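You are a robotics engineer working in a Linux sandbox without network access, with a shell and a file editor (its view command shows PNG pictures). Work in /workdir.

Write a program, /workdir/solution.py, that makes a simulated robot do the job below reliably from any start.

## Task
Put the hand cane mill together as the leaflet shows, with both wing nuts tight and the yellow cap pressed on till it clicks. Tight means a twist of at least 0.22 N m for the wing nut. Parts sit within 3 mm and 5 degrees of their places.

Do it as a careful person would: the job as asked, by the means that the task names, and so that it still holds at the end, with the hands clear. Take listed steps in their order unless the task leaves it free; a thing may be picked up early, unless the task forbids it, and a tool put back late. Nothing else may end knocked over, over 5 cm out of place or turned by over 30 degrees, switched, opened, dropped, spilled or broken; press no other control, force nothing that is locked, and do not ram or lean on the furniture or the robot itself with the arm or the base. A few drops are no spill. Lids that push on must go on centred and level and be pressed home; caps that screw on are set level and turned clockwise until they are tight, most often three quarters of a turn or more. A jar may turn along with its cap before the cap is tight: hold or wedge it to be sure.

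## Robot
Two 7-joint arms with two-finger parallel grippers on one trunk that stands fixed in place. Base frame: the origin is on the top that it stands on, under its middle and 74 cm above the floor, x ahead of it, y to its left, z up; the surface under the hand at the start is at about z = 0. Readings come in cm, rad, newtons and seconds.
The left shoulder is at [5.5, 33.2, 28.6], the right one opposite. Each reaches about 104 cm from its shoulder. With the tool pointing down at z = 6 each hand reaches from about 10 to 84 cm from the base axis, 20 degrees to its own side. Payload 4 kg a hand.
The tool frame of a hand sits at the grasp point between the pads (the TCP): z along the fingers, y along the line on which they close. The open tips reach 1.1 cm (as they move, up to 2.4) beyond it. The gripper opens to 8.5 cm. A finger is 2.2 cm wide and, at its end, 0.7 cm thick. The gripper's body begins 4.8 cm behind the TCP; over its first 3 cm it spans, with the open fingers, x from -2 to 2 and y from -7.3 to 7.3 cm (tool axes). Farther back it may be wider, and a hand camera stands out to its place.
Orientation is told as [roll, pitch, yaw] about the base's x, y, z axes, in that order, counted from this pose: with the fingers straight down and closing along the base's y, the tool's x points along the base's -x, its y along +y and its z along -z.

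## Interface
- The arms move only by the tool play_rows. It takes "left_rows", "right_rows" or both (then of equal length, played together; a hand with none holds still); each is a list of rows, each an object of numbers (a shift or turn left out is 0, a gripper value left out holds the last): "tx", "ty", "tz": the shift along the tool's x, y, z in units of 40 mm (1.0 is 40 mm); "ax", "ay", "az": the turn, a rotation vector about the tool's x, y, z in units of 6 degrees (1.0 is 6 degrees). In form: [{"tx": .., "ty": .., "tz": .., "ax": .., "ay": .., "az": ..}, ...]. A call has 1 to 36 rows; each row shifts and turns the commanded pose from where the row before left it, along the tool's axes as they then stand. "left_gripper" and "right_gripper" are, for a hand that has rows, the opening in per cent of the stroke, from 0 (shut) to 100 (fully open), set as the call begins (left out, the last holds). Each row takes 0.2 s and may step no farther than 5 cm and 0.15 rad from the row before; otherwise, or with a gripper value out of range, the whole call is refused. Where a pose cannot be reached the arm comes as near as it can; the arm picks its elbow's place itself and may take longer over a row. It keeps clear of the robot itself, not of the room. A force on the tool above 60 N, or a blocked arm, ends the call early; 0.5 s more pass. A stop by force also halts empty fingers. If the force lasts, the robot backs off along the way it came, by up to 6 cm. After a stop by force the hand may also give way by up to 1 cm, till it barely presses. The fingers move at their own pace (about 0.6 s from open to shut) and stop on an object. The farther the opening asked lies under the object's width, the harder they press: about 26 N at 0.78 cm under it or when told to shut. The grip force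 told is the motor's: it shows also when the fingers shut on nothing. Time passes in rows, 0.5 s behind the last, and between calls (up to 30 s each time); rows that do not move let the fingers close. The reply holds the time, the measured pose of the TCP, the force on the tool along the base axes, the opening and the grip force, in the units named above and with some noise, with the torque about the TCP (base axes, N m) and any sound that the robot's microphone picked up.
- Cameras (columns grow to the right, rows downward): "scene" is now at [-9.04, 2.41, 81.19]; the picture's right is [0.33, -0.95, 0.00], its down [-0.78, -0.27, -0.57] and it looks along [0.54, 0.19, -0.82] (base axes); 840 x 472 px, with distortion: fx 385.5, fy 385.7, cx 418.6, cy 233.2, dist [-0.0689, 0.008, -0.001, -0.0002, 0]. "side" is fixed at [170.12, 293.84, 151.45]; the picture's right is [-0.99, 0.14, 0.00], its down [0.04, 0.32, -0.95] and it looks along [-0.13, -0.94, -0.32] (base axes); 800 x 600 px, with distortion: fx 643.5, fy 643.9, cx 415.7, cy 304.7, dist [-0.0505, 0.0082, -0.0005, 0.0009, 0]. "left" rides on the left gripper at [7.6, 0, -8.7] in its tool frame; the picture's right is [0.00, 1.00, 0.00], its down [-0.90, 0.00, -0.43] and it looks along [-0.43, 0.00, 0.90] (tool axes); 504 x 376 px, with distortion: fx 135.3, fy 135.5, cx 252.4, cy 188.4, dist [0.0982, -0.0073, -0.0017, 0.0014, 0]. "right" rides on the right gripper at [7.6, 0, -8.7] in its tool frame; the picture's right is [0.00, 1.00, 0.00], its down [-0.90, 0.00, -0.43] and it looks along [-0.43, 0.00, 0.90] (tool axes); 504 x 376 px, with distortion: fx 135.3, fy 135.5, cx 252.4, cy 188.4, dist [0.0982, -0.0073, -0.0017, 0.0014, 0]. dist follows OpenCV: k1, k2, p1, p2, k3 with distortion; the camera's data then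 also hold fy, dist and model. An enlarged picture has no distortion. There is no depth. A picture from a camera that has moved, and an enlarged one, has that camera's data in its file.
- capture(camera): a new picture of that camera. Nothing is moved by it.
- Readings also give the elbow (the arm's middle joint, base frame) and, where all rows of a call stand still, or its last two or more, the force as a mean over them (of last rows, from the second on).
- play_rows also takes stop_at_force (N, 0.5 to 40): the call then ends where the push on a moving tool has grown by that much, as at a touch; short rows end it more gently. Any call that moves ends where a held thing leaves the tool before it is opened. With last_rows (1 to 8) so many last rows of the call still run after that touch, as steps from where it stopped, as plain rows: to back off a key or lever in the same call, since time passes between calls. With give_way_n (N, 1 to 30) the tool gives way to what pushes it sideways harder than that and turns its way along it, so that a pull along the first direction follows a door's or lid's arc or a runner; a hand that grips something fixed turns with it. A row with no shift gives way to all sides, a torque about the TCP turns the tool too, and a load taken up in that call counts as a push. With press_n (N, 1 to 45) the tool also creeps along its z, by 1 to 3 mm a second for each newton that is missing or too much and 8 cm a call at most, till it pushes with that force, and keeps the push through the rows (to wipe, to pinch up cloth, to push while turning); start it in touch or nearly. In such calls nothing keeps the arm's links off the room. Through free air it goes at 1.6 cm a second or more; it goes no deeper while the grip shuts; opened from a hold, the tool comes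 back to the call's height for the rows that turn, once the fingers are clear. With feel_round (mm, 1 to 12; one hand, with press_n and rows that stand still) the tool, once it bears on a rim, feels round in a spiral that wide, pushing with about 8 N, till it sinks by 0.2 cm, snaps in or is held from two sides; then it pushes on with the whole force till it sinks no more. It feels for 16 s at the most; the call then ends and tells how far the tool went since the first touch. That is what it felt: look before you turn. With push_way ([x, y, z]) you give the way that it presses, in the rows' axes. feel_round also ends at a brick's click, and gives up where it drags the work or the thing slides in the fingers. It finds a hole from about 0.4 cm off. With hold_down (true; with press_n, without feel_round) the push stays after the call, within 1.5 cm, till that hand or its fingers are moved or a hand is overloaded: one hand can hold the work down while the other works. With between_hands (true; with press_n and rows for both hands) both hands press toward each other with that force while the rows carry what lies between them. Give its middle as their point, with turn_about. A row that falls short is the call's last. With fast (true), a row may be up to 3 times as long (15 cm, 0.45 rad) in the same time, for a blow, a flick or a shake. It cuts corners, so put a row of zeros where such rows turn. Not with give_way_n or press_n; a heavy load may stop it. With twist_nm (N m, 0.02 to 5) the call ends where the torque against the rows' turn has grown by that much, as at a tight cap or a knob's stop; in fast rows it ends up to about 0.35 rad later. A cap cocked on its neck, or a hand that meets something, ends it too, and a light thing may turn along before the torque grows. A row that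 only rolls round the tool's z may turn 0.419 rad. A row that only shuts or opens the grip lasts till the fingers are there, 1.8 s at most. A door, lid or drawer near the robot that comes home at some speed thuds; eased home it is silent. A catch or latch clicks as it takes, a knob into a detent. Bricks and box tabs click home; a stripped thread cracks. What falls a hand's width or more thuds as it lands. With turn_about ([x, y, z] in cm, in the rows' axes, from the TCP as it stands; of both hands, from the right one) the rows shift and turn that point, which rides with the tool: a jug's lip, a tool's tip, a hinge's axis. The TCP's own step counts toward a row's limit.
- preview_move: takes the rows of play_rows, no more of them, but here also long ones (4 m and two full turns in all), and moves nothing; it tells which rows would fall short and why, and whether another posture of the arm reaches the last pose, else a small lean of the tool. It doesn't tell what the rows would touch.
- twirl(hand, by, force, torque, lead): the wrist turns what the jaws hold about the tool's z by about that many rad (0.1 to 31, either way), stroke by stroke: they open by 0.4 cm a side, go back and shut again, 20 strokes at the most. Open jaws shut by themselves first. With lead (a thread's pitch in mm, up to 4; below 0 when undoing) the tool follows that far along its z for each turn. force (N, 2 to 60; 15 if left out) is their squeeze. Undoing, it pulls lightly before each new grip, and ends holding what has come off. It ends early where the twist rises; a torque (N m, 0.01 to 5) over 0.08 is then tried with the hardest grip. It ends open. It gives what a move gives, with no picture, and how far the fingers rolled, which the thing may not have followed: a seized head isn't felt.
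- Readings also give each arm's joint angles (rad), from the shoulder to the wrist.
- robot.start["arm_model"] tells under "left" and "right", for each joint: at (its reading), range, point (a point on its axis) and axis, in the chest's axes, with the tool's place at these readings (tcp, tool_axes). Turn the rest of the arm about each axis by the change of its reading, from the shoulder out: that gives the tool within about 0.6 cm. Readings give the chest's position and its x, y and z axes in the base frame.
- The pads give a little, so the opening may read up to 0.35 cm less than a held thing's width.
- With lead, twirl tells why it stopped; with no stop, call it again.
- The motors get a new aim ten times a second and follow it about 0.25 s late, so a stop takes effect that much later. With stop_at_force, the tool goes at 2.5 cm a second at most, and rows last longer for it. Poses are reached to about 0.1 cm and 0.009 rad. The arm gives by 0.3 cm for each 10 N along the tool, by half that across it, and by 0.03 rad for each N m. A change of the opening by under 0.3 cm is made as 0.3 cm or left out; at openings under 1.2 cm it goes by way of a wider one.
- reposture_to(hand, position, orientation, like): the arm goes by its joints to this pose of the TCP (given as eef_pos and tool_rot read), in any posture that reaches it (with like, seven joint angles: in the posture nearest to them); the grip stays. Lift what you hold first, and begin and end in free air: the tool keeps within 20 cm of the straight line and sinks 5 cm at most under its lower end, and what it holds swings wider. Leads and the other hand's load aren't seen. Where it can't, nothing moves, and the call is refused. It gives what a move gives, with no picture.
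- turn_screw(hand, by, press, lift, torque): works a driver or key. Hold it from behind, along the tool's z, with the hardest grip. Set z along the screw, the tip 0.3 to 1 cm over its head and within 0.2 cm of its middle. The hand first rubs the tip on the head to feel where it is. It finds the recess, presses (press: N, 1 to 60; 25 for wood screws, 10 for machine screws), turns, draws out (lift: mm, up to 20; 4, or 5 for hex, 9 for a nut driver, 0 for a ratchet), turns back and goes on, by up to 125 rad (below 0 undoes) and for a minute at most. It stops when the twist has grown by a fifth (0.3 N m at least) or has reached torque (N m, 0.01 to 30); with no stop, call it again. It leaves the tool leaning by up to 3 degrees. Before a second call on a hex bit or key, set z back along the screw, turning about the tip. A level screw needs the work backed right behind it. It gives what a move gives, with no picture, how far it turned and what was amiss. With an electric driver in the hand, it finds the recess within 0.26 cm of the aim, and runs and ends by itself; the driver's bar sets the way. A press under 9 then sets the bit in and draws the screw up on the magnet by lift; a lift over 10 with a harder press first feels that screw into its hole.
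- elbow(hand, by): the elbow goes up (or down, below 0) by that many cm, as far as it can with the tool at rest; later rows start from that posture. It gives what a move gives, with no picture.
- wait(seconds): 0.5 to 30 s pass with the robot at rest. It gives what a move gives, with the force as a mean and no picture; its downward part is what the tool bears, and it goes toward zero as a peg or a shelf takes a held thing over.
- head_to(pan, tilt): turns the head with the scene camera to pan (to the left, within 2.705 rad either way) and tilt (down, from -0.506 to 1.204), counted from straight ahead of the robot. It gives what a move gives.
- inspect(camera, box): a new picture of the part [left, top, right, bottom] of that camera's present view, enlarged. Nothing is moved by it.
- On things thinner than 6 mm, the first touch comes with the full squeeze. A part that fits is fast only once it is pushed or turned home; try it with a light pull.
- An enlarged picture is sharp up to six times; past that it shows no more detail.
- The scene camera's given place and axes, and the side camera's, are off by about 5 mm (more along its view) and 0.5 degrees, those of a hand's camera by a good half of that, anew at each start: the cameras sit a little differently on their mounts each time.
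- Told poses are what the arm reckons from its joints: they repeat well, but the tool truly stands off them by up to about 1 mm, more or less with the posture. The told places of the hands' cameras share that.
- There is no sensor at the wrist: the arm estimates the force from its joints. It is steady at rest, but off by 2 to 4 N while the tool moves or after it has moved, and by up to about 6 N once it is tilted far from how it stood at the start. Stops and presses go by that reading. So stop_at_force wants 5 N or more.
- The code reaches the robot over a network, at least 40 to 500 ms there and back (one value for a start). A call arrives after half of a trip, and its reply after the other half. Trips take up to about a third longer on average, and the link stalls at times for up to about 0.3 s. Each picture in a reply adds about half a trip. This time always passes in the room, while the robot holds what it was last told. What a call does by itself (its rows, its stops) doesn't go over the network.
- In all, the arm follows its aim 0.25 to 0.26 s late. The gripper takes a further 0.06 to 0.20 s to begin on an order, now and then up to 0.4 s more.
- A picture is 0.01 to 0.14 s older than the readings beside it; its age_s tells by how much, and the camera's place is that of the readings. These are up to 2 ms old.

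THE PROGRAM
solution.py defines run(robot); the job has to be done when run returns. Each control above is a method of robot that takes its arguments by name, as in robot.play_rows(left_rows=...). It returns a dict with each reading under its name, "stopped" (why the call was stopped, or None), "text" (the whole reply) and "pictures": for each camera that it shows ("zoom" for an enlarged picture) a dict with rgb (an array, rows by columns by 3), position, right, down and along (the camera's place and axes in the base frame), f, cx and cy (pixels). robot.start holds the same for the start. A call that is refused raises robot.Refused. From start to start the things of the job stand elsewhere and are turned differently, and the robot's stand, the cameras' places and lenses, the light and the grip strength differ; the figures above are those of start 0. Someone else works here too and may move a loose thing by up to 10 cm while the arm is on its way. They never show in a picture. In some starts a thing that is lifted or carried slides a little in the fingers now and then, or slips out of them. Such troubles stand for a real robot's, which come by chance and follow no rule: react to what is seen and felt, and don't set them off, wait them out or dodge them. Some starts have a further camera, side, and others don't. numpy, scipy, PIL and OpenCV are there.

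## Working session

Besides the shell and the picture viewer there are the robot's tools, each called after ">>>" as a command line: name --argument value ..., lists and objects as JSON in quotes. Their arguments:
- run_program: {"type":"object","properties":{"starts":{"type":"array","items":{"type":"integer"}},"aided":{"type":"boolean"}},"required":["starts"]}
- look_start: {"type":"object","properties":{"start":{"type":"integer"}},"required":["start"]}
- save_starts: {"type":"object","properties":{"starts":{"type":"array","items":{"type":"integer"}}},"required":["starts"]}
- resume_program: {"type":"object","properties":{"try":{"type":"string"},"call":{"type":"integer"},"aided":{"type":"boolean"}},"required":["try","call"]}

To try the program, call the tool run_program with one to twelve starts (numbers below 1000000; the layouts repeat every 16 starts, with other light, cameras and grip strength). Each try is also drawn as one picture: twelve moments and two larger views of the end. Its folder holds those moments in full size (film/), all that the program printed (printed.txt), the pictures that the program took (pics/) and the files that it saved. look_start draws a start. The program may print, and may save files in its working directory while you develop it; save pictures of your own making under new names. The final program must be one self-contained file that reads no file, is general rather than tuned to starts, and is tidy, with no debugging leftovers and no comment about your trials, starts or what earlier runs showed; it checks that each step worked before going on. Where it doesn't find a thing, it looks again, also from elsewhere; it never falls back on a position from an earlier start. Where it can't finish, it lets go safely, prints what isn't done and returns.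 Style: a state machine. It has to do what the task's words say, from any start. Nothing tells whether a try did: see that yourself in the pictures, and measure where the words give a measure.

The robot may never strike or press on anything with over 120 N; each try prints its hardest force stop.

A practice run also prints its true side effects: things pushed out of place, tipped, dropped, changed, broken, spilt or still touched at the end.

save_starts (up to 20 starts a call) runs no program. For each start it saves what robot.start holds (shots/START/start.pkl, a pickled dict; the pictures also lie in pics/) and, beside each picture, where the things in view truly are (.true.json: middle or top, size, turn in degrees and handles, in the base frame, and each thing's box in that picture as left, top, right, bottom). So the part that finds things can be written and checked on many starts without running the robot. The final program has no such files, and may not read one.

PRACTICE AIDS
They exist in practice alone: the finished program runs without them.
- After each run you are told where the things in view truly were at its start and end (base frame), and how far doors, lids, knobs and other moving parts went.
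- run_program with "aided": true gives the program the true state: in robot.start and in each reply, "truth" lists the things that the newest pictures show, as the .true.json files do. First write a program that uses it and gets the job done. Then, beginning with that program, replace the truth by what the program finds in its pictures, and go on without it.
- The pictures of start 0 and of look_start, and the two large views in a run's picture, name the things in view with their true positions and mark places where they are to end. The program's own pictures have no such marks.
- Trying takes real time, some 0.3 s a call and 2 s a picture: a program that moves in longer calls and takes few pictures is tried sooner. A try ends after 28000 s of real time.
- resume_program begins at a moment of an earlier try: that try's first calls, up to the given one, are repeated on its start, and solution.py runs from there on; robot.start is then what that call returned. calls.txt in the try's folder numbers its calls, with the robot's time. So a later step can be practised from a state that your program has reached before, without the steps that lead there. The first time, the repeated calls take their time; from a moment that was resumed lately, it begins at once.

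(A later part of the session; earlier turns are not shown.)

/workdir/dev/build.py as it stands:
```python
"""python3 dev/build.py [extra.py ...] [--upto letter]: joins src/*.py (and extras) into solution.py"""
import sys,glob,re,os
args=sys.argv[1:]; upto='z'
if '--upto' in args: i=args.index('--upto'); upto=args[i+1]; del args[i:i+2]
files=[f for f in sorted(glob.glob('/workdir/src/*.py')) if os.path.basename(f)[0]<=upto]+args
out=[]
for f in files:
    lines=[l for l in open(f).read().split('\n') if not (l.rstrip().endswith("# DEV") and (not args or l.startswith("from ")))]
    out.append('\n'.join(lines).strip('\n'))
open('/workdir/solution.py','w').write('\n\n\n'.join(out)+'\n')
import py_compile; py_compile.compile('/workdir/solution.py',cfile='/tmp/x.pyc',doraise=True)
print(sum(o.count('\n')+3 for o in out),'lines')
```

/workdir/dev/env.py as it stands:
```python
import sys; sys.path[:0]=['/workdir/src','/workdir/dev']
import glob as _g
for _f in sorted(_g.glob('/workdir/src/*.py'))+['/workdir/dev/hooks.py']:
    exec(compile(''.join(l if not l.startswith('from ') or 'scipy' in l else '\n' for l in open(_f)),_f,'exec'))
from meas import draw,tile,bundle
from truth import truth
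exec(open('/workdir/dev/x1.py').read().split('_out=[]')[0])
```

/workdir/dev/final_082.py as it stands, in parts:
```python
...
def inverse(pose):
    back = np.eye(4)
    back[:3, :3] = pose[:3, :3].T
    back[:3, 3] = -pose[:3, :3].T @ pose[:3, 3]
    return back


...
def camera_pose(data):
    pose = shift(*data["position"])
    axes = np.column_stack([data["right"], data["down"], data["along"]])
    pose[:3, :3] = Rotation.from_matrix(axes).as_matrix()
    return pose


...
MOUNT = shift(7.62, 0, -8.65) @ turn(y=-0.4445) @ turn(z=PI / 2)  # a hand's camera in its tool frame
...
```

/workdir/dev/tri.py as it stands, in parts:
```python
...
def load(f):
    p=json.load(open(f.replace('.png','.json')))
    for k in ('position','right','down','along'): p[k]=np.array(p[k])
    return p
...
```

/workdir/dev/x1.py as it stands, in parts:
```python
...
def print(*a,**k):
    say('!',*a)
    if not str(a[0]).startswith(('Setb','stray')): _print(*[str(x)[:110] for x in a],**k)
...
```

```bash
cd /workdir && cat src/k_skills.py src/j_seats.py
```

```text
from j_seats import *  # DEV


# ----------------------------------------------------------------------------------------------
# Taking, setting down and fitting parts
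# ----------------------------------------------------------------------------------------------
TOUCH = 8.0  # N
IN_FINGERS = np.array([0.25, 0.05, 0.25, 0.01, 0.06, 0.02])  # how far off a held thing may be, in the tool's axes
ASKEW = (-0.15, 0, 0.15), np.linspace(-0.75, 0.75, 11), np.linspace(-0.45, 0.45, 7)  # how it may turn when it is knocked
MILL_DOUBT = np.array([0.15, 0.15, DEPTH_DOUBT, 0, 0, 0.003])
STUD_DOUBT = np.array([0.2, 0.2, 0, 0, 0, 0])
SEAT_DOUBT = np.array([0.1, 0.1, 0.3, 0.02, 0.02, 0.1])
PECKS = [np.zeros(3), np.zeros(3), *ring(0.25, 0, 4)]
THREAD_PITCH, THREAD_LENGTH = 0.125, 0.75
TIGHT = 0.45  # N m, with room for the arm's error of reckoning
HARDEST_PRESS = 50.0  # N
HEX_PLAY = 0.15  # how far the crank turns either way before its shaft follows


class Changed(Setback):
    """A closer look has shown that the plan was made on a wrong belief."""


class Lost(Setback):
    """A thing is not where it should be. near: where to look for it first."""

    def __init__(self, thing, near, how):
        super().__init__(f"the {thing.kind.name} {how}")
        self.thing, self.near = thing, near


class Carry:
    """A thing in an arm's fingers, on one leg of its way."""

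    def __init__(self, thing, leg):
        self.thing, self.leg, self.arm = thing, leg, leg.arm
        self.grasp = inverse(thing.pose) @ leg.arm.pose

    @property
    def pose(self):
        """Where the thing is now."""
        self.thing.pose = self.arm.pose @ inverse(self.grasp)
        return self.thing.pose

    @property
    def empty(self):
        return self.arm.width < 0.3

    def over(self, goal):
        return self.pose[2, 3] - goal[2, 3]

    def beside(self, goal):
        return np.linalg.norm((self.pose - goal)[:2, 3]) > 0.5


class Fitter(Rig):
    """The rig with the skills that the assembly takes."""
    carry = None

    def clear_above(self, thing, tool, hold):
        """The tool's pose lifted till the finger tips stand over the thing."""
        lowest = apply(tool, hand_points(hold.width, hold.opening)[0])[:, 2].min()
        return shift(z=thing.corners[:, 2].max() + 1.5 - lowest) @ tool

    def sight(self, arm, thing, span=1.2):
        """Looks for the thing near where it should lie, and notes where it truly does."""
        extent = apply(thing.pose, LONG.corners) if thing.kind in ROLLERS else thing.corners
        view, screens, middle = arm.look(around(extent, span)), self.world.bodies(thing), shift(*thing.middle)
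        poses = [moved(thing.pose, (0, 0, 0, 0, 0, angle), middle) for angle in np.radians((0, -12, 12, -24, 24) if thing.period else (0,))]
        seen, kind = closest_fit(view, thing, poses, span, screens), thing.kind
        if thing.rest is not None and kind.spread(thing.rest) > 4.0:
            seen = slid_along(view, seen, MAY_MOVE, screens)
        log(self, "sight", view, [seen.body], seen.score, delta(thing.pose, seen.pose))  # DEV
        if seen.score < PLAIN:
            other = other_ways(view, thing, 2 * span, screens)
            log(self, "other", view, [other.body], other.score, other.rest, delta(thing.pose, other.pose))  # DEV
            if other.score > max(seen.score + 0.15, SHOWS + 0.1) and view.clear(other.middle[None])[0]:
                thing.pose, thing.rest = other.pose, other.rest
                raise Changed(f"the {kind.name} lies another way")
        if seen.score < SHOWS:
            raise Lost(thing, thing.middle, "is not where it was")
        thing.pose = seen.pose
        if np.linalg.norm(seen.middle - middle[:3, 3]) > 2 * span:
            raise Changed(f"the {kind.name} has moved")
        if kind in ROLLERS:
            thing.longness = longness([view], thing, screens)
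            log(self, "longness", None, None, kind.name, thing.longness)  # DEV
            self.world.sort_rollers()
        if thing.kind is not kind:
            raise Changed(f"that is not the {kind.name}")

    def approach(self, thing, leg):
        self.travel(leg.arm, self.clear_above(thing, thing.pose @ leg.grasp, leg.hold), leg.hold.opening)
        self.sight(leg.arm, thing)

    def take(self, thing, leg):
        """Picks the thing up."""
        arm, hold, tool = leg.arm, leg.hold, thing.pose @ leg.grasp
        above = self.clear_above(thing, tool, hold)
        arm.follow([above, above, tool], stop_at_force=TOUCH)
        log(self, "down", None, None, delta(tool, arm.pose))  # DEV
        if np.linalg.norm((arm.pose - tool)[:3, 3]) > 0.5:
            arm.follow([above] * 2, pace=2.0)
            raise Lost(thing, thing.middle, "could not be reached")
        arm.grip(0)
        self.carry = Carry(thing, leg)
        if leg.dragged: log(self, "pinch", arm.look(around(thing.corners, 1)), [thing.body], arm.width, hold.width, hold.cost)  # DEV
        if not leg.dragged:
            if arm.follow([shift(z=3) @ arm.pose] * 3, pace=1.5, stop_at_force=25) and not self.carry.empty:
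                raise Setback(f"the {thing.kind.name} does not lift freely")
            self.check()

    def check(self, points=()):
        """Looks at the held thing, and at the points, and notes how it now sits in the fingers. Gives the view."""
        carry = self.carry
        arm, thing, pose = carry.arm, carry.thing, carry.pose
        if carry.empty:
            raise Setback(f"the {thing.kind.name} is not in the fingers")
        if arm.width < carry.leg.hold.width - 0.6:
            raise Setback(f"the {thing.kind.name} has turned in the fingers")
        view, pads = arm.look([*around(thing.corners, 0.6), *points]), arm.pose @ shift(z=1.2)
        shape, across, screens = thing.kind.shape, pads[:3, [0, 2]].T, [(self.world.mill(), self.world.base.pose)]
        if len(edge_hits([view], shape, pose, screens)) < 40:
            return view
        poses = [moved(pose, (0, 0, 0, 0, angle, 0), pads) for angle in np.linspace(-0.36, 0.36, 9)]
        poses = [pose, *(slid for _, slid in search(view, shape, poses, 1.0, across, keep=2, screens=screens))]
        support, found = best_fit(view, shape, poses, IN_FINGERS, pads, screens, trust=0.08)
        if support < PLAIN:
            poses = [moved(pose, (0, 0, 0, *turns), pads) for turns in itertools.product(*ASKEW)]
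            poses = [slid for _, slid in search(view, shape, poses, 1.2, across, keep=6, screens=screens)]
            other, askew = best_fit(view, shape, [found, *poses], 2 * IN_FINGERS, pads, screens)
            log(self, "askew", view, [(shape, askew)], support, other, delta(np.eye(4), inverse(pads) @ askew @ inverse(pose) @ pads))  # DEV
            if other > max(support + 0.12, PLAIN):
                support, found = other, askew
        log(self, "check", view, [(thing.kind.shape, found)], support, delta(np.eye(4), inverse(pads) @ found @ inverse(pose) @ pads), arm.width, arm.reading("contact_force")[2])  # DEV
        if support < 0.7 * SHOWS:
            raise Setback(f"the {thing.kind.name} has turned in the fingers")
        thing.pose, carry.grasp = found, inverse(found) @ arm.pose
        return view

    def bring(self, pose):
        self.travel(self.carry.arm, pose @ self.carry.grasp, load=self.carry)

    def aim(self, gate):
        """Where the leg truly ends for this arm, from a look at the held thing and the mill or rack together."""
        world, thing, leg = self.world, self.carry.thing, self.carry.leg
        view = self.check(apply(leg.end, ring(min(thing.kind.radius + 2.5, 7.0), gate, 8)))
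        shape, pose = (world.mill(), world.base.pose) if leg.rest is None else world.rack.body
        if thing.kind is CAP:  # it fits closely, and the crank's hub shows how the shaft leans in its bushes
            shape, pose = world.seated[SEATS[-2]].body
        screens = [thing.body, *world.robot]
        poses = [pose, *(place for _, place in search(view, shape, [pose], 0.6, screens=screens))]
        support, found = best_fit(view, shape, poses, MILL_DOUBT, shift(*leg.end[:3, 3]), screens)
        log(self, "aim", view, [(shape, found), thing.body], support, delta(leg.end, found @ inverse(pose) @ leg.end))  # DEV
        if leg.rest is not None and support < 0.6 * SHOWS:
            raise Lost(world.rack, world.rack.middle, "is not where it was")
        goal = found @ inverse(pose) @ leg.end
        if thing.kind is NUT:  # the plate has play round the studs, so the stud itself counts where it shows
            stud = stud_shape(gate)
            poses = [goal, *(place for _, place in search(view, stud, [goal], 0.3, screens=screens))]
            support, found = best_fit(view, stud, poses, STUD_DOUBT, None, screens)
            log(self, "stud", view, [(stud, found), thing.body], support, delta(goal, found))  # DEV
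            goal = found if support > PLAIN else goal
        return goal

    def line_up(self, target):
        """Brings the held thing's origin to the target's. Turns too small for the arm to follow are left out."""
        carry = self.carry
        for attempt in range(4):
            off = target[:3, 3] - carry.pose[:3, 3]
            if attempt == 0 and np.linalg.norm(rotvec(inverse(carry.pose) @ target)) > min(0.012, 0.1 / carry.thing.kind.radius):
                tool = target @ carry.grasp
            elif np.linalg.norm(off[:2]) > 0.05 or abs(off[2]) > 0.2:
                tool = shift(*off) @ carry.arm.pose
            else:
                break
            if carry.arm.follow([tool], pace=0.7, stop_at_force=BUMP):
                break
        log(self, "line", None, None, attempt, delta(target, carry.pose))  # DEV

    def lower(self, goal, height, force=TOUCH):
        """Lowers the held thing straight to that height over the goal, slowly at first, unless it meets something."""
        carry = self.carry
        drop, tool = carry.over(goal) - height, carry.arm.pose
        poses = [shift(z=-depth) @ tool for depth in (*np.arange(0.15, min(drop, 0.8), 0.15), drop)]
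        carry.arm.follow(poses, pace=0.4, stop_at_force=force)
        log(self, "lower", None, None, carry.over(goal))  # DEV

    def insert(self, seat):
        """Brings the held thing down through the seat's gates, till it is at least so far in that it would
        drop home. Gives the seat's pose as the arm found it."""
        carry = self.carry
        self.bring(shift(*self.world.base.pose[:3, :3] @ seat.berth) @ shift(z=seat.gates[0] + 2.0) @ carry.leg.end)
        for gate, below in zip(seat.gates, (*seat.gates[1:], None)):
            height = seat.landing if below is None else below + 1.4
            for peck in PECKS:
                goal = self.aim(gate)
                if peck is PECKS[0]: peck = peck + NOISE * np.random.randn(3) * (1, 1, 0)  # DEV
                self.line_up(shift(*peck) @ shift(z=gate + 0.4) @ goal)
                self.work_down(goal, height, seat.key)
                if carry.over(goal) < max(height + 0.3, min(gate / 2, 0.75)) and not carry.beside(goal):
                    break
                carry.arm.follow([shift(z=gate + 0.9 - carry.over(goal)) @ carry.arm.pose] * 2, pace=0.8)
            else:
                raise Setback(f"the {carry.thing.kind.name} does not go in")
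        return goal

    def work_down(self, goal, height, key):
        """Lowers the held thing to that height over the goal. Where it is stopped, it is turned to and fro
        so that its bore finds the hexagon, or moved round till it finds the hole."""
        carry, arm, hopeful, wiggled = self.carry, self.carry.arm, True, False
        for _ in range(4):
            self.lower(goal, height - 0.4)
            if carry.empty:
                raise Setback(f"the {carry.thing.kind.name} is not in the fingers")
            if carry.over(goal) < height + 0.3 or not hopeful:
                break
            wiggled = not wiggled and carry.over(goal) < key + 0.2
            if wiggled:
                stopped = arm.circle([WIGGLE[0], WIGGLE[-1], 0.0], carry.pose[:3, 3], press_n=5)
            else:
                stopped = arm.press([arm.pose] * 2, press_n=8, feel_round=2.5)
                hopeful = bool(stopped)
            log(self, "wiggle" if wiggled else "feel", None, None, stopped and stopped[30:75], delta(goal, carry.pose))  # DEV
            self.check()
            if carry.beside(goal):
                break
            self.level()

    def level(self):
        """Sets the held thing upright about its origin, if it has tipped in the fingers."""
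        pose = self.carry.pose
        if np.linalg.norm(pose[:2, 2]) > 0.02:
            upright = shift(*pose[:3, 3]) @ turn(z=heading(pose[:3, 0]))
            self.carry.arm.follow([upright @ self.carry.grasp], pace=0.4, stop_at_force=BUMP)
            log(self, "level", None, None, delta(upright, pose), delta(upright, self.carry.pose))  # DEV

    def square_up(self, goal):
        """Turns the held crank through both ends of its play, which leaves its shaft in the middle, and lines it up."""
        target = shift(z=self.carry.over(goal)) @ goal
        for angle in (HEX_PLAY, -HEX_PLAY, 0.0):
            self.line_up(target @ turn(z=angle))

    def holds_fast(self):
        """Tries the held thing with a light pull."""
        arm = self.carry.arm
        tool = arm.pose
        stopped = arm.follow([shift(z=0.9) @ tool], pace=0.15, stop_at_force=6.0)
        log(self, "pull", None, None, stopped and stopped[:90], delta(tool, arm.pose), arm.reading("contact_force"))  # DEV
        return bool(stopped) and arm.pose[2, 3] < tool[2, 3] + 0.6

    def screw_down(self, goal):
        """Starts the held wing nut on its thread and turns it by half turns till it twice resists the twist.
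        The pads hold its hub, and their edges drive its wings."""
        carry = self.carry
        arm, hold, stud = carry.arm, carry.leg.hold.pose, goal[:3, 3] + np.clip((carry.pose - goal)[:3, 3] / 2, -0.1, 0.1)
        start = turn(z=heading((carry.leg.end @ carry.leg.grasp @ inverse(hold))[:3, 0])) @ hold
        angle = wrap(rotvec(inverse(start) @ arm.pose)[2] - 2) + 2
        arm.circle([min(angle - PI, -0.1)], stud, press_n=6)
        carry.grasp = hold
        angle, total, resisted = max(PI, angle + 0.1), PI, False
        for stroke in range(22):
            back = PI if angle > PI - 0.2 else 0.0
            angle -= back
            foot = goal[2, 3] + max(0.0, THREAD_LENGTH - THREAD_PITCH * total / FULL)
            tool = shift(*stud[:2], foot) @ turn(z=-angle) @ start
            arm.grip(5.6)
            arm.circle([back], stud)
            arm.follow([tool])
            arm.grip(0)
            if not 0.3 < arm.width < 3.3:
                self.let_go()
                raise Lost(carry.thing, stud, "is not on its stud")
            stopped = arm.circle([min(angle - PI, -0.8)], stud, 0.1, twist_nm=TIGHT)
            gone = wrap(rotvec(inverse(tool) @ arm.pose)[2] - PI / 2) + PI / 2
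            angle, total = angle + gone, total + gone
            if stopped or stroke == 0: log(self, "stroke", None, None, stopped and stopped[:60], gone, total / FULL, arm.width, (arm.pose - tool)[:3, 3], arm.reading("contact_force"))  # DEV
            if stopped and resisted and gone < 0.7:
                return
            if stroke == 2 and not self.holds_fast():
                raise Setback("the wing nut has not found its thread")
            resisted = bool(stopped)
        raise Setback("the wing nut does not get tight")

    def clicked(self):
        return any("snap" in sound or "click" in sound for sound in self.link.sounds)

    def press_home(self, arm, cap):
        """Presses on the cap's top with shut fingers, a little harder each time, till it clicks."""
        top = shift(*cap.middle[:2], cap.corners[:, 2].max() + tip_reach(0) + 0.6) @ turn(z=heading(-arm.pose[:3, 0])) @ DOWN
        arm.follow([shift(z=1) @ top] * 3, opening=0)
        arm.follow([top])
        idle = arm.reading("contact_force")[2]
        while not self.clicked() and arm.reading("contact_force")[2] - idle < HARDEST_PRESS and arm.pose[2, 3] > top[2, 3] - 2.0:
            if arm.follow([shift(z=-0.2) @ arm.pose] * 2):
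                break
        log(self, "press", None, None, self.link.sounds, arm.reading("contact_force")[2] - idle, delta(top, arm.pose))  # DEV
        arm.follow([shift(z=3) @ top] * 2, pace=2.0, opening=LOOKING_WIDTH)

    def let_go(self):
        """Opens the fingers and lifts them clear."""
        carry, self.carry = self.carry, None
        carry.thing.pose = carry.pose
        carry.arm.grip(carry.leg.hold.opening)
        carry.arm.follow([self.clear_above(carry.thing, carry.arm.pose, carry.leg.hold)] * 3, pace=2.0)

    def find_over(self, thing, goal, height, first=()):
        """Looks for the thing at the goal or up to that height over it, in the first views or else from
        elsewhere. Notes its pose, and gives the support of its edges."""
        kind, screens, readings = thing.kind, self.world.bodies(thing), []
        turns = [angle for angle in np.arange(-8, 9) * min(0.2, 0.6 / kind.spread(0)) if abs(angle) <= kind.rests[0][1] / 2]
        raised = [shift(z=rise) @ goal @ turn(z=angle) for rise in np.arange(0, height + 0.1, 0.2) for angle in turns]
        for view in itertools.chain(first, self.looks_at([thing, Thing(kind, raised[-1])], thing.middle)):
            poses = [goal, *(pose for _, pose in search(view, kind.shape, raised, 0.1 if view in first else 0.3, keep=3, screens=screens))]
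            support, pose = best_fit(view, kind.shape, poses, SEAT_DOUBT, None, screens)
            readings.append((support * (pose[2, 3] > goal[2, 3] - 0.45), pose))
            log(self, "sits", view, [(kind.shape, readings[-1][1])], readings[-1][0], delta(goal, readings[-1][1]))  # DEV
            if readings[-1][0] > PLAIN:
                break
        support, thing.pose = max(readings, key=lambda reading: reading[0])
        thing.rest = 0
        return support

    def set_down(self):
        """Sets the held thing down where its leg ends, or drags it there."""
        thing, leg = self.carry.thing, self.carry.leg
        if leg.dragged and leg.hold.width:
            leg.arm.follow([shift(*(leg.end - thing.pose)[:2, 3], 0.1) @ leg.arm.pose] * 2, pace=0.5, stop_at_force=15)
        elif leg.dragged:
            leg.arm.press([leg.arm.pose] * 5 + [shift(*(leg.end - thing.pose)[:2, 3]) @ leg.arm.pose], pace=0.4, press_n=6)
        elif thing.kind in ROLLERS and leg.rest == 0:
            self.insert(IN_RACK)
        else:
            self.bring(shift(z=3.0) @ leg.end)
            with contextlib.suppress(Setback):
                self.check()
                self.line_up(shift(z=0.5) @ leg.end)
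            self.lower(leg.end, -0.15, 6.0)
        self.let_go()
        thing.pose, thing.rest = shift(*(thing.pose - leg.end)[:2, 3]) @ leg.end, leg.rest
        self.sight(leg.arm, thing)
from i_rig import *  # DEV


# ----------------------------------------------------------------------------------------------
# The parts' places on the mill, in the leaflet's order
# ----------------------------------------------------------------------------------------------
class Seat:
    """A part's place in the base's frame. gates: the heights over it at which the part meets a hole or a pin.
    sweep: the angles through which the hand turns it there. upright: how much it matters that the tool
    stands upright. yaws: the ways in which the part may be turned. key: the height at which it meets a
    hexagon. landing: the height at which it comes to rest before it is screwed or pressed home.
    berth: how far beside the place it is brought down, to keep off its neighbours."""

    def __init__(self, kind, place, gates, sweep=(0.0,), upright=1.5, yaws=(0.0,), key=0.0, landing=0.0, berth=(0, 0, 0)):
        self.kind, self.at, self.gates = kind, shift(*place), gates
        self.sweep, self.upright, self.yaws, self.key = sweep, upright, yaws, key
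        self.landing, self.berth = landing, berth
        self.rise = gates[0] + 3.0

    def poses(self, world):
        return [world.base.pose @ self.at @ turn(z=yaw) for yaw in self.yaws]


BORES = (0.0, -PITCH, PITCH)
ROLLER_FOOT, PLATE_TOP = BOSS_TOP + FLANGE - STUB, POST_TOP + PLATE_THICKNESS
GEAR_FOOT = PLATE_TOP + FLANGE
SHORT_TOP, LONG_TOP, SPIGOT_TOP = ROLLER_FOOT + SHORT_HEX, ROLLER_FOOT + LONG_HEX, ROLLER_FOOT + 18.8
CRANK_FOOT, CAP_BORE = GEAR_FOOT + GEAR_HEIGHT, 1.05
WIGGLE = (-0.55, 0.0, 0.55)
MESHING = np.radians((6, 18, 30, 42, 54))  # the turns at which a tooth meets a gap of the middle gear
SEATS = [
    *(Seat(BUSH, (x, 0, BOSS_TOP - NECK), (NECK,)) for x in BORES),
    Seat(GUIDE, (*POCKET, POCKET_FLOOR), (BOSS_TOP - POCKET_FLOOR,)),
    *(Seat(SHORT if x else LONG, (x, 0, ROLLER_FOOT), (STUB,), berth=(0.16 * x, 1.5, 0)) for x in BORES),
    Seat(PLATE, (0, 0, POST_TOP), (SPIGOT_TOP - POST_TOP, STUD_TOP - POST_TOP)),
    *(Seat(BUSH, (x, 0, PLATE_TOP - NECK), ((SHORT_TOP if x else SPIGOT_TOP) - PLATE_TOP + NECK, NECK)) for x in BORES),
    *(Seat(NUT, (x, 0, PLATE_TOP), (STUD_TOP - PLATE_TOP,), np.linspace(0, -4, 9), 1000, np.arange(6) * PI / 6, landing=0.7)
      for x in (-POST, POST)),
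    Seat(GEAR, (0, 0, GEAR_FOOT), (SPIGOT_TOP - GEAR_FOOT,), WIGGLE, key=LONG_TOP - GEAR_FOOT),
    *(Seat(GEAR, (x, 0, GEAR_FOOT), (SHORT_TOP - GEAR_FOOT,), WIGGLE, yaws=MESHING, key=SHORT_TOP - GEAR_FOOT) for x in BORES[1:]),
    Seat(CRANK, (0, 0, CRANK_FOOT), (SPIGOT_TOP - CRANK_FOOT,), WIGGLE, key=LONG_TOP - CRANK_FOOT),
    Seat(CAP, (0, 0, SPIGOT_TOP - CAP_BORE), (CAP_BORE,), upright=1000, landing=0.2),
]
IN_RACK = Seat(SHORT, (0, 0, RACK_TOP - STUB), (STUB,))  # where a roller that lay is stood up
```

```bash
cd /workdir && cat dev/hooks.py dev/x1.py dev/x117.py; ls runs/082_start150/pics | tail -30; cat dev/calls.py
```

```text
import pickle,io,sys,time
np.set_printoptions(precision=2,suppress=True,linewidth=200)
def _names():
    g=globals(); return {id(v):k for k,v in g.items() if isinstance(v,(type,Kind,Shape)) or type(v).__name__=='function'}|{id(h):('H',k,i) for k,v in g.items() if isinstance(v,Kind) for i,h in enumerate(v.holds)}|{id(v.shape):('S',k) for k,v in g.items() if isinstance(v,Kind)}|{id(h):('E',i) for i,h in enumerate(g.get('SEATS',()))}
def snapshot(obj,path,robot=None):
    N=_names()
    class P(pickle.Pickler):
        def persistent_id(s,o):
            if robot is not None and o is robot: return 'ROBOT'
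            if type(o).__name__=='View': return ('V',cv2.imencode('.png',o.rgb)[1],o.focal,o.middle,o.pose,o.screens)
            return N.get(id(o))
    P(open(path,'wb')).dump(obj)
def restore(path,robot=None):
    g=globals()
    class U(pickle.Unpickler):
        def persistent_load(s,k):
            if k=='ROBOT': return robot
            if isinstance(k,str): return g[k]
            if k[0]=='V': return View(dict(rgb=k[1] if k[1].ndim==3 else cv2.imdecode(k[1],1),f=k[2],cx=k[3][0],cy=k[3][1]),k[4],k[5])
            if k[0]=='E': return g['SEATS'][k[1]]
            return g[k[1]].holds[k[2]] if k[0]=='H' else g[k[1]].shape
    return U(open(path,'rb')).load()
_call=Link.call
def _counted(self,control,**kw):
    self.n=getattr(self,'n',0)+1
    r=_call(self,control,**kw)
    for l in r['text'].splitlines():
        if l.startswith('heard') or (l.startswith('stopped') and 'as much as was asked' not in l and 'torque grew' not in l and 'it sank' not in l): say(self.n,'*',r['clock'],l[:170])
    return r
Link.call=_counted
def delta(a,b): return np.r_[(b[:3,3]-a[:3,3]),rotvec(b@inverse(a))*100].round(2)
Arm.fence=None
NOISE=0.0
def fmt(x):
    if isinstance(x,np.ndarray): return '['+' '.join(f'{v:.2f}'.replace('0.','.',1) if abs(v)<1 else f'{v:.1f}' for v in x)+']'
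    return f'{x:.2f}' if isinstance(x,float) else str(x)
_out=[]
def say(*a):
    with open('log.txt','a') as f: f.write(' '.join(map(str,a))+'\n')
_print=print
def print(*a,**k):
    say('!',*a)
    if not str(a[0]).startswith(('Setb','stray')): _print(*[str(x)[:110] for x in a],**k)
def log(rig,what,view,items,*values):
    say(rig.link.n,what,*map(fmt,values))
    if view is None: return
    im=cv2.resize(view.rgb,None,fx=1.5,fy=1.5,interpolation=cv2.INTER_CUBIC).copy()
    for shape,pose in items:
        _,px,_=view.trace(shape,pose,5.0,[o for o in items if o[0] is not shape])
        for u,v in (px+0.5)*1.5-0.5: cv2.circle(im,(int(round(u)),int(round(v))),1,(255,0,255),-1)
    cv2.imwrite(f'{rig.link.n:03d}_{what}.jpg',im[...,::-1])
    snapshot((view,items),f'{rig.link.n:03d}_{what}.pkl')
def save_job(job):
    s,job.setback=job.setback,None
    snapshot(job,f'job{job.rig.link.n:03d}.pkl',job.rig.link.robot); job.setback=s
def resume(path,robot):
    job=restore('/workdir/runs/'+path,robot); job.rig.link.readings.update(robot.start); return job
def guarded(f,robot):
    import traceback
    try: f(robot)
    except Exception as e: say(traceback.format_exc()); _print('CRASH',repr(e)[:200])
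_run=run
def run(robot): guarded(_run,robot)
Link.n=0
def run(robot):
    def f(robot):
        st=pickle.load(open('/workdir/shots/5/start.pkl','rb'))
        robot.start.setdefault('arm_model',st['arm_model']); robot.start['pictures']={**st['pictures'],**{k:v for k,v in robot.start.get('pictures',{}).items() if k!='zoom'}}
        for k,v in st.items(): robot.start.setdefault(k,v)
        robot.start.update({k:v for k,v in robot.wait(seconds=0.5).items() if k!='pictures'})
        job=Job(robot); W=job.world
        for t in restore('/workdir/runs/054_start69/054_views.pkl')[0]:
            if t.kind in(BASE,RACK,LEAFLET): setattr(W,t.kind.name,t)
            else: W.loose.append(t)
        W.note_top()
        for a in W.arms: a.fence=apply(W.leaflet.pose,LEAFLET_TOP)
        for seat in SEATS[:12]:
            t=[t for t in W.loose if t.kind is seat.kind][0]; W.loose.remove(t); t.pose=seat.poses(W)[0]; t.rest=0; W.seated[seat]=t
        W.loose=[t for t in W.loose if t.kind is not NUT]
        for t in W.loose:
            if t.kind is GEAR and t.middle[0]<35: t.pose=shift(55.3,49.8)@turn(z=math.radians(-153))
        W.arms[0].parked=True
        job.rig.hover(W.arms[1],W.arms[1].over(0.6,45,LOOKING_HEIGHT)); job.rig.hover(W.arms[0],W.arms[0].over(-0.6,35,LOOKING_HEIGHT))
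        job.near=np.array([62,27,0.]); job.run(job.seek)
    guarded(f,robot)
305_zoom.json
305_zoom.png
309_zoom.json
309_zoom.png
315_zoom.json
315_zoom.png
319_zoom.json
319_zoom.png
322_zoom.json
322_zoom.png
328_zoom.json
328_zoom.png
335_zoom.json
335_zoom.png
340_zoom.json
340_zoom.png
343_zoom.json
343_zoom.png
347_zoom.json
347_zoom.png
353_zoom.json
353_zoom.png
356_zoom.json
356_zoom.png
361_zoom.json
361_zoom.png
386_zoom.json
386_zoom.png
392_zoom.json
392_zoom.png
# calls.py try: the calls with pictures, and the camera's place
import json,glob,os,sys
d=f'/workdir/runs/{sys.argv[1]}'; L=[l.split() for l in open(d+'/calls.txt')]
pics=[p for p in sorted(glob.glob(d+'/pics/*_*.json'),key=lambda p:int(os.path.basename(p).split('_')[0])) if not os.path.basename(p).startswith('000')]
a,b=(int(x) for x in sys.argv[2:4]) if len(sys.argv)>2 else (0,9999)
print(' '.join(f"{c[0]}/{os.path.basename(p).split('_')[0]}({','.join(str(round(x)) for x in json.load(open(p))['position'])})" for c,p in zip([l for l in L if l[3] in('inspect','capture')],pics) if a<=int(c[0])<=b))
```

```bash
cd /workdir && python3 dev/calls.py 082_start150 40 100; python3 dev/calls.py 082_start150 300 346; python3 dev/build.py dev/hooks.py dev/x1.py; cat dev/mont.py
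```

```text
42/055(20,-18,47) 45/059(32,51,47) 48/063(34,48,47) 53/069(35,25,47) 56/073(18,6,12) 60/078(18,7,13) 65/084(22,24,47) 68/087(28,1,47) 76/097(23,28,8) 82/104(19,20,8) 87/110(34,-5,12) 91/115(34,-5,12) 94/118(30,25,16) 99/124(30,25,15)
300/343(38,20,47) 303/347(-4,16,8) 309/353(-9,19,8) 312/356(-9,17,6) 316/361(-9,17,6) 340/386(-8,14,6) 346/392(-6,15,10)
2314 lines
import sys
from PIL import Image, ImageDraw
def mont(files,out,cols=2,scale=1.0,label=True):
    ims=[Image.open(f).convert('RGB') for f in files]
    ims=[i.resize((int(i.width*scale),int(i.height*scale)),Image.LANCZOS) if scale!=1 else i for i in ims]
    w=max(i.width for i in ims); h=max(i.height for i in ims)
    M=Image.new('RGB',(w*cols,h*((len(ims)+cols-1)//cols)))
    for k,i in enumerate(ims):
        if label: ImageDraw.Draw(i).text((3,3),files[k].split('/')[-1],fill=(0,255,255))
        M.paste(i,((k%cols)*w,(k//cols)*h))
    M.save(out)
if __name__=='__main__':
    mont(sys.argv[4:],sys.argv[1],int(sys.argv[2]),float(sys.argv[3]))
```

>>> run_program --starts '[150]'

```text
start 150: the program ran to its end; ended at 1645 s after 651 calls; force stops 0; side effects: none; picture: runs/083_start150/film.png
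truly, at the start (base frame, cm): flanged bush middle [26.7, 2.0, 1.3], turned -22.0 degrees; flanged bush middle [10.1, 14.0, 1.3], turned -170.0 degrees; flanged bush middle [31.7, -7.2, 1.3], turned -145.0 degrees; flanged bush middle [31.5, -15.6, 1.3], turned 44.0 degrees; flanged bush middle [40.1, -4.6, 1.3], turned -161.0 degrees; flanged bush middle [25.2, -11.1, 1.3], turned -140.0 degrees; short-shaft roller middle [5.9, -19.9, 7.7], turned -90.0 degrees; gear middle [27.6, 44.9, 1.2], turned -73.0 degrees; long-shaft roller middle [34.4, 3.3, 9.4], turned -119.0 degrees; gear middle [41.1, 52.2, 1.2], turned -157.0 degrees; short-shaft roller middle [22.1, -26.2, 7.7], turned -106.0 degrees; gear middle [16.0, 48.9, 1.2], turned -100.0 degrees; bearing plate middle [33.8, 23.0, 0.7], turned 91.0 degrees; crank middle [9.7, 57.2, 3.9], turned 180.0 degrees; cane guide middle [17.1, 75.9, 4.5], turned 58.0 degrees; wing nut middle [30.6, 79.4, 0.7], turned 5.0 degrees
truly, at the end (base frame, cm): flanged bush middle [20.0, 19.5, 15.6], turned -99.0 degrees; flanged bush middle [20.1, 25.0, 15.6], turned 71.0 degrees; flanged bush middle [20.0, 19.5, 4.6], turned 0.0 degrees; flanged bush middle [20.0, 24.9, 4.6], turned -116.0 degrees; flanged bush middle [20.0, 30.5, 4.6], turned 87.0 degrees; short-shaft roller middle [20.0, 30.5, 11.5], turned -118.0 degrees; gear middle [20.0, 19.5, 18.0], turned -174.0 degrees; long-shaft roller middle [20.1, 24.9, 13.2], turned -30.0 degrees; gear middle [20.1, 25.0, 18.0], turned -149.0 degrees; short-shaft roller middle [20.0, 19.5, 11.5], turned -165.0 degrees; gear middle [20.0, 30.5, 18.0], turned -126.0 degrees; bearing plate middle [20.0, 25.0, 14.9], turned 90.0 degrees; crank middle [20.1, 30.7, 22.9],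 turned 90.0 degrees; cane guide middle [24.5, 22.3, 7.7], turned -90.0 degrees; wing nut middle [20.0, 12.5, 16.8], turned 64.0 degrees; wing nut middle [20.0, 37.5, 16.8], turned 97.0 degrees
The mill is put together.
```

```bash
cd /workdir && cp dev/final_082.py solution.py; grep -n "CHOOSE\|^!\|twisted\|elbow" runs/083_start150/log.txt | cut -c1-200; sed -n 1,40p runs/083_start150/log.txt | cut -c1-200; cd runs/082_start150/pics; python3 /workdir/dev/mont.py /tmp/m.png 4 0.62 073_zoom.png 078_zoom.png 084_zoom.png 087_zoom.png 097_zoom.png 104_zoom.png 347_zoom.png 353_zoom.png 356_zoom.png 361_zoom.png 386_zoom.png 392_zoom.png
```

```text
3:54 CHOOSE 0 bush 1.80 ('bush', '[10.0 13.8 1.5]', 'right', False, 20, 0, None) 142.60
9:! Setback: the right arm was stopped in row 5 (right hand): the held thing left the tool; the commanded pose is now the measured one
11:71 CHOOSE 0 bush 17.59 ('bush', '[5.5 9.8 1.00]', 'right', False, 40, 1, 1) 184.40
19:86 CHOOSE 0 bush 0.32 ('bush', '[40.0 -4.7 1.5]', 'right', False, 20, 0, None) 226.20
28:101 CHOOSE 1 bush 0.63 ('bush', '[31.4 -15.7 1.5]', 'right', False, 20, 0, None) 266.00
37:116 CHOOSE 2 bush 0.47 ('bush', '[25.2 -11.2 1.5]', 'right', False, 20, 0, None) 307.60
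46:131 CHOOSE 3 cane guide 1.01 ('cane guide', '[17.0 75.8 4.5]', 'left', False, 22, 0, None) 346.60
55:150 CHOOSE 4 long roller 0.28 ('long roller', '[34.3 3.2 7.7]', 'right', False, 20, 0, None) 391.10
65:170 CHOOSE 5 short roller 0.26 ('short roller', '[22.1 -26.2 7.7]', 'left', False, 20, 0, None) 437.30
75:190 CHOOSE 6 short roller 3.28 ('short roller', '[5.9 -19.9 7.7]', 'left', False, 20, 0, None) 488.40
90:214 CHOOSE 7 plate 5.24 ('plate', '[33.8 22.9 .70]', 'left', False, 20, 0, None) 546.30
95:! Setback: the left arm was stopped in row 4 (left hand): the held thing left the tool; the commanded pose is now the measured one
102:236 CHOOSE 7 plate 6.17 ('plate', '[33.7 22.9 .70]', 'right', False, 20, 0, None) 598.80
115:257 CHOOSE 8 bush 1.68 ('bush', '[31.6 -7.2 1.5]', 'left', False, 40, 0, None) 639.00
128:280 CHOOSE 9 bush 0.84 ('bush', '[26.7 2.0 1.5]', 'right', False, 20, 0, None) 690.90
141:301 CHOOSE 10 bush 9.03 ('bush', '[37.1 43.8 1.0]', 'right', False, 55, 1, 3) 734.70
142:303 elbow 4.2 [29.5 -8.9 53.8] [ 0.81  0.93 -0.32  0.87 -0.65  0.81  1.23]
150:317 CHOOSE 10 bush 3.39 ('bush', '[33.6 -2.0 1.6]', 'left', False, 50, 3, None) 780.20
151:321 elbow 4.2 [18.41 -5.   41.89] [ 1.27  1.24  0.35  0.88  0.09  1.82 -2.6 ]
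164:341 CHOOSE 11 wing nut 9.43 ('wing nut', '[30.5 79.3 .73]', 'left', False, 47, 1, 0) 830.30
172:357 CHOOSE 11 wing nut 0.98 ('wing nut', '[28.0 76.4 1.2]', 'left', False, 0, 0, None) 879.20
186:438 CHOOSE 12 wing nut 11.72 ('wing nut', '[32.3 55.9 .73]', 'left', False, 47, 1, 0) 1111.20
190:447 elbow 4.2 [ 1.8  73.81 37.8 ] [-1.66  1.35 -0.24  0.94 -0.55  1.73  2.45]
195:457 CHOOSE 12 wing nut 2.83 ('wing nut', '[28.1 76.4 1.2]', 'left', False, 0, 0, None) 1154.00
209:538 CHOOSE 13 gear 2.00 ('gear', '[41.0 52.2 1.2]', 'left', False, 20, 0, None) 1387.60
221:556 CHOOSE 14 gear 0.85 ('gear', '[27.6 44.7 1.2]', 'left', False, 20, 0, None) 1432.40
233:574 CHOOSE 15 gear 2.87 ('gear', '[16.1 48.8 1.2]', 'left', False, 40, 0, None) 1478.50
245:595 CHOOSE 16 crank 4.16 ('crank', '[10.7 57.2 1.4]', 'left', False, 20, 0, None) 1530.50
261:623 CHOOSE 17 cap 1.02 ('cap', '[32.7 70.6 1.1]', 'left', False, 0, 0, None) 1588.90
272:! The mill is put together.
5 base 0.86
54 survey 14 18 [] [0.84, 0.78]
54 CHOOSE 0 bush 1.80 ('bush', '[10.0 13.8 1.5]', 'right', False, 20, 0, None) 142.60
59 sight 0.85 [.05 .18 .00 .00 .00 -.00]
60 down [.03 -.01 .01 -.33 .60 -.28]
63 check 0.87 [-.02 .00 -.00 .05 -.99 .05] 3.16 -1.50
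64 * 171.3 heard: thud
64 * 171.3 stopped in row 5 (right hand): the held thing left the tool; the commanded pose is now the measured one
! Setback: the right arm was stopped in row 5 (right hand): the held thing left the tool; the commanded pose is now the measured one
71 seek 0.00 [10.4 15.2 .00] []
71 CHOOSE 0 bush 17.59 ('bush', '[5.5 9.8 1.00]', 'right', False, 40, 1, 1) 184.40
74 sight 0.91 [.13 .18 .00 .00 -.00 .00]
75 down [-.05 .09 .03 -.00 .54 -.36]
78 check 0.80 [-.00 .11 .01 .05 .03 -.15] 2.96 -0.20
81 check 0.80 [-.01 .00 .00 -.01 .06 -.18] 2.96 -0.80
82 line 1 [.03 .01 -.08 .69 -.32 -.44]
83 lower 0.28
86 sight 0.89 [.02 -.07 .00 -.00 -.00 .00]
86 CHOOSE 0 bush 0.32 ('bush', '[40.0 -4.7 1.5]', 'right', False, 20, 0, None) 226.20
89 sight 0.85 [.09 .13 .00 .00 .00 -.00]
90 down [-.00 -.01 -.05 .28 .28 -.52]
93 check 0.86 [-.05 .00 .02 -.12 -1.1 .29] 2.96 -1.80
96 check 0.91 [.12 .00 .32 .27 2.2 -.52] 2.96 -0.50
96 aim 0.98 [-.05 .12 -.02 .00 -.00 -.11]
97 line 1 [-.01 -.03 .01 -.53 .01 .64]
98 lower 0.01
101 sits 0.97 [.03 -.02 .09 -.03 .53 .77]
101 CHOOSE 1 bush 0.63 ('bush', '[31.4 -15.7 1.5]', 'right', False, 20, 0, None) 266.00
104 sight 0.88 [.09 .02 .00 -.00 -.00 -.00]
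105 down [-.03 -.00 .01 -.29 -.28 -.22]
108 check 0.85 [-.02 -.01 -.02 -.01 -1.1 .27] 3.20 -1.20
111 check 0.88 [.01 -.00 -.00 .06 .15 .13] 3.20 -1.20
111 aim 0.91 [-.02 .08 -.02 .00 -.00 .20]
112 line 1 [.02 .02 -.06 .23 .04 -.55]
113 lower -0.01
116 sits 0.97 [.07 .07 .09 -.36 .28 -1.8]
116 CHOOSE 2 bush 0.47 ('bush', '[25.2 -11.2 1.5]', 'right', False, 20, 0, None) 307.60
119 sight 0.87 [.06 .01 .00 -.00 -.00 -.00]
120 down [.00 -.00 .04 .31 -.19 -.05]
123 check 0.86 [.01 .02 -.03 .21 -1.2 -.46] 3.16 -2.60
```

View /tmp/m.png

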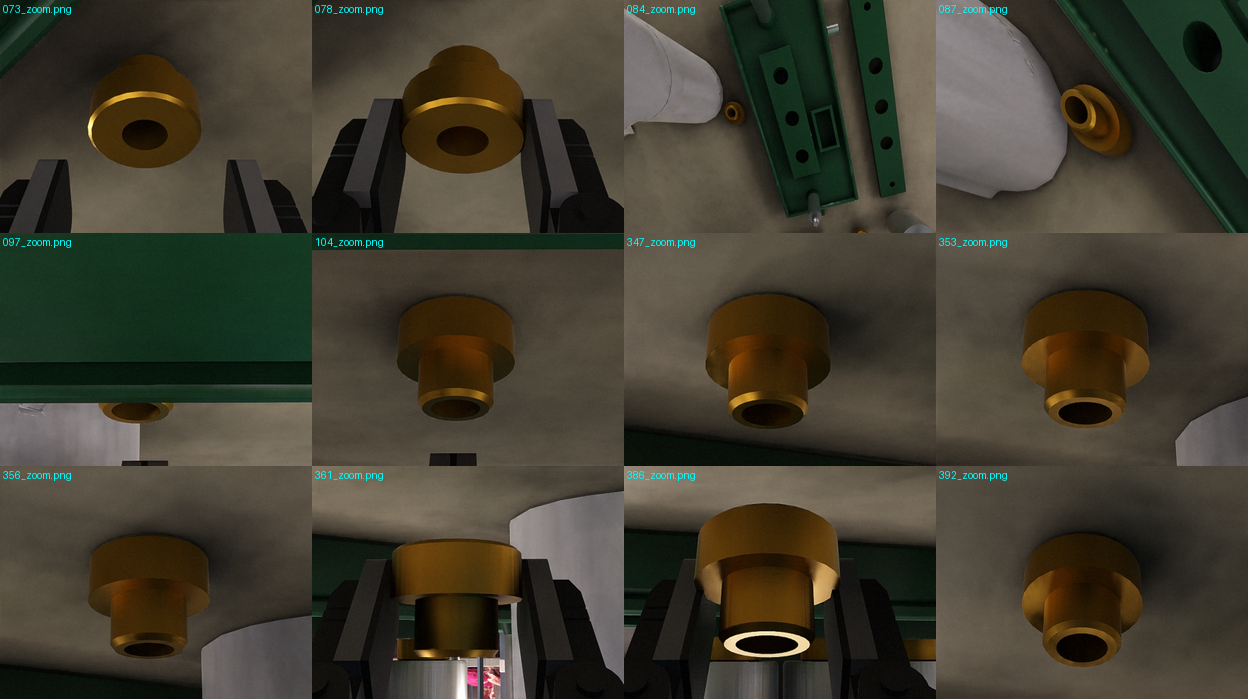

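```bash
cd /workdir && cat dev/t_plan.py | head -60; ls runs/083_start150/*.pkl | grep job | head -30; cat > /tmp/a.py <<'EOF'
import json,sys
exec(open('/workdir/dev/final_082.py').read())
np.set_printoptions(precision=2,suppress=True,linewidth=200)
for n in (104,343,347,353,356,361,386,392):
    d=json.load(open(f'/workdir/runs/082_start150/pics/{n:03d}_zoom.json'))
    T=camera_pose(d)@inverse(MOUNT)
    print(n,T[:3,3],'z',T[:3,2],'x',T[:3,0])
EOF
python3 /tmp/a.py
```

```text
exec(open('/workdir/dev/env.py').read())
import glob,time
class FR:
    def __init__(s,n): s.start=pickle.load(open(f'/workdir/shots/{n}/start.pkl','rb'))
def world(s):
    link=Link(FR(s)); W=World([Arm(link,'left'),Arm(link,'right')])
    f=[f for d in sorted(glob.glob('/workdir/runs/*_start*')) if int(d.split('start')[-1])%16==s for f in (glob.glob(d+'/world.pkl') or sorted(glob.glob(d+'/0[345]?_views.pkl'))[:1])]
    if not f: return None
    for t in restore(f[-1])[0]:
        if t.kind in(BASE,RACK,LEAFLET): setattr(W,t.kind.name,t)
        else: W.loose.append(t)
    if s==8:
        for t in W.loose:
            if t.kind is BUSH and t.rest==2: t.rest=0; t.pose=shift(44.22,8.34)
    W.note_top()
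    for a in W.arms: a.fence=apply(W.leaflet.pose,LEAFLET_TOP)
    return W
tilt=lambda T:round(math.degrees(math.acos(min(1,-T[2,2]))))
def simulate(W):
    job=Job.__new__(Job); job.world=W; job.early=0; out=[]; n=0; slow=0
    while len(W.seated)<len(SEATS):
        t0=time.time(); cost,leg,th=job.best_step(); seat=job.seat; n+=1; slow=max(slow,time.time()-t0)
        if not np.isfinite(cost) or n>45:
            out.append(seat.kind.name+' FAIL'); n=0
            th=th or [t for t in W.loose if t.kind is seat.kind][0]
        elif leg.rest is not None or cost>2.5:
            out.append(f"{'*' if th.kind is not seat.kind else ''}{th.kind.name[:4]} {leg.arm.side[0]}{cost:.1f}{'D' if leg.dragged else ''}({tilt(th.pose@leg.grasp)}>{tilt(leg.end@leg.grasp)}{'' if leg.rest is None else 'r%d'%leg.rest})")
        if np.isfinite(cost) and leg.rest is not None and n: th.pose=leg.end; th.rest=leg.rest; continue
        W.loose.remove(th); th.pose=seat.poses(W)[0]; W.seated[seat]=th
    return f'{slow:.0f}s '+'; '.join(out)
if __name__=='__main__':
  for s in map(int,sys.argv[1:]):
    W=world(s)
    if W is not None: print(s,simulate(W),flush=True)
runs/083_start150/job054.pkl
runs/083_start150/job071.pkl
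runs/083_start150/job086.pkl
runs/083_start150/job101.pkl
runs/083_start150/job116.pkl
runs/083_start150/job131.pkl
runs/083_start150/job150.pkl
runs/083_start150/job170.pkl
runs/083_start150/job190.pkl
runs/083_start150/job214.pkl
runs/083_start150/job236.pkl
runs/083_start150/job257.pkl
runs/083_start150/job280.pkl
runs/083_start150/job301.pkl
runs/083_start150/job317.pkl
runs/083_start150/job341.pkl
runs/083_start150/job357.pkl
runs/083_start150/job438.pkl
runs/083_start150/job457.pkl
runs/083_start150/job538.pkl
runs/083_start150/job556.pkl
runs/083_start150/job574.pkl
runs/083_start150/job595.pkl
runs/083_start150/job623.pkl
104 [ 7.49 20.22  6.  ] z [-0.64  0.   -0.77] x [ 0.77 -0.   -0.64]
343 [30.83 22.58 37.97] z [-0.   -0.01 -1.  ] x [ 0.92 -0.39  0.  ]
347 [ 6.97 20.3   6.23] z [ 0.6   0.22 -0.77] x [-0.72 -0.27 -0.64]
353 [ 2.16 23.02  6.2 ] z [ 0.6   0.22 -0.77] x [-0.72 -0.27 -0.64]
356 [ 0.95 22.42  6.07] z [ 0.63  0.37 -0.68] x [-0.59 -0.33 -0.73]
361 [ 0.87 22.47  5.33] z [ 0.63  0.36 -0.69] x [-0.59 -0.34 -0.73]
386 [ 2.68 17.31  5.26] z [ 0.71  0.18 -0.68] x [-0.66 -0.18 -0.73]
392 [ 4.32 17.6   6.46] z [ 0.5   0.13 -0.86] x [-0.83 -0.22 -0.51]
```

```bash
cd /workdir && grep -c "no clear way\|did not get there" runs/0[5-8]*/printed.txt runs/0[5-8]*/log.txt 2>/dev/null | grep -v ":0"; cat dev/env.py dev/t_pert.py; ls dev
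```

```text
runs/059_start82/printed.txt:30
runs/082_start150/printed.txt:31
runs/054_start69/log.txt:1
import sys; sys.path[:0]=['/workdir/src','/workdir/dev']
import glob as _g
for _f in sorted(_g.glob('/workdir/src/*.py'))+['/workdir/dev/hooks.py']:
    exec(compile(''.join(l if not l.startswith('from ') or 'scipy' in l else '\n' for l in open(_f)),_f,'exec'))
from meas import draw,tile,bundle
from truth import truth
exec(open('/workdir/dev/x1.py').read().split('_out=[]')[0])
# t_pert.py MOVE layouts seeds : plans with the things' poses jittered as the cameras would, and MOVE things moved
exec(open('/workdir/dev/t_plan.py').read().split("if __name__")[0])
def world(s):
    link=Link(FR(s)); W=World([Arm(link,'left'),Arm(link,'right')])
    for t in restore(f'/workdir/dev/things{s}.pkl'):
        if t.kind in(BASE,RACK,LEAFLET): setattr(W,t.kind.name,t)
        else: W.loose.append(t)
    W.note_top()
    for a in W.arms: a.fence=apply(W.leaflet.pose,LEAFLET_TOP)
    return W
def shake(t,r,amp): t.pose=moved(t.pose,(*r.normal(0,amp*(0.6 if t.kind is BASE else 1),2),0,0,0,r.normal(0,amp/max(4,t.kind.radius)*0.7)),shift(*t.middle))
def displace(W,t,r):
    R=W.relief(t)
    for _ in range(60):
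        a=r.uniform(0,FULL); d=r.uniform(3,10)*np.array([math.cos(a),math.sin(a)]); p=shift(*d)@t.pose; c=apply(p,t.kind.corners)
        if R.gaps([p],t.kind.fine_cloud)[1,0]>-0.1 and W.overhang(c.mean(0)[None])<2: t.pose=p; return fmt(d)
def trial(s,seed,move,stop=None):
    r=np.random.default_rng(seed*16+s); W=world(s)
    for t in W.things: shake(t,r,0.13)
    W.note_top(); job=Job.__new__(Job); job.world=W; job.early=0; out=[]; n=0; when=r.choice(22,move,False); k=0
    while len(W.seated)<len(SEATS):
        cost,leg,th=job.best_step(); seat=job.seat
        if k in when and th and th.pose[2,3]<3 and not(th.kind in ROLLERS and th.pose[2,3]>0.5 and th.rest==0):
            out.append(f'moved {th.kind.name[:5]} {displace(W,th,r)}'); cost,leg,th=job.best_step()
        k+=1; n+=1
        if not np.isfinite(cost) or n>12:
            if stop: return job,th
            out.append(f'{seat.kind.name} FAIL{n} {fmt(th.middle)} r{th.rest}'); leg=None
        elif cost>CLEARING: out.append(f'CLEAR {th.kind.name[:5]} for {seat.kind.name[:5]}')
        if leg and leg.rest is not None: th.pose=leg.end; th.rest=leg.rest; shake(th,r,0.13); continue
        W.loose.remove(th); th.pose=seat.poses(W)[0]; W.seated[seat]=th; n=0
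    return f'{k} legs; '+'; '.join(out)
if __name__=='__main__' and len(sys.argv)>3:
    for seed in eval(sys.argv[3]):
        for s in eval(sys.argv[2]): print(s,seed,trial(s,seed,int(sys.argv[1])),flush=True)
build.py
calls.py
data.py
e1.py
e2.py
e3.py
e4.py
e5.py
e6.py
e7.py
e8.py
env.py
exp_head.py
fake.py
final_055.py
final_058.py
final_063.py
final_069.py
final_073.py
final_076.py
final_081.py
final_082.py
hooks.py
kin.py
last.sh
lib0.py
m1.py
m2.py
m3.py
m4.py
m5.py
m6.py
meas.py
mont.py
ov.py
r.py
res.sh
s.sh
stat.py
stat2.py
sub.py
sum.py
t_aim.py
t_cap.py
t_carry.py
t_check.py
t_check2.py
t_crop.py
t_drop.py
t_find.py
t_free.py
t_haz.py
t_holds.py
t_map.py
t_mat.py
t_nut.py
t_pert.py
t_plan.py
t_pool.py
t_route.py
t_sight.py
t_slid.py
t_slips.py
t_slips2.py
t_stud.py
t_why.py
things0.pkl
things1.pkl
things10.pkl
things11.pkl
things12.pkl
things13.pkl
things14.pkl
things15.pkl
things2.pkl
things3.pkl
things4.pkl
things5.pkl
things6.pkl
things7.pkl
things8.pkl
things9.pkl
tri.py
truth.py
x1.py
x117.py
x2.py
xcrank.py
xplay.py
```

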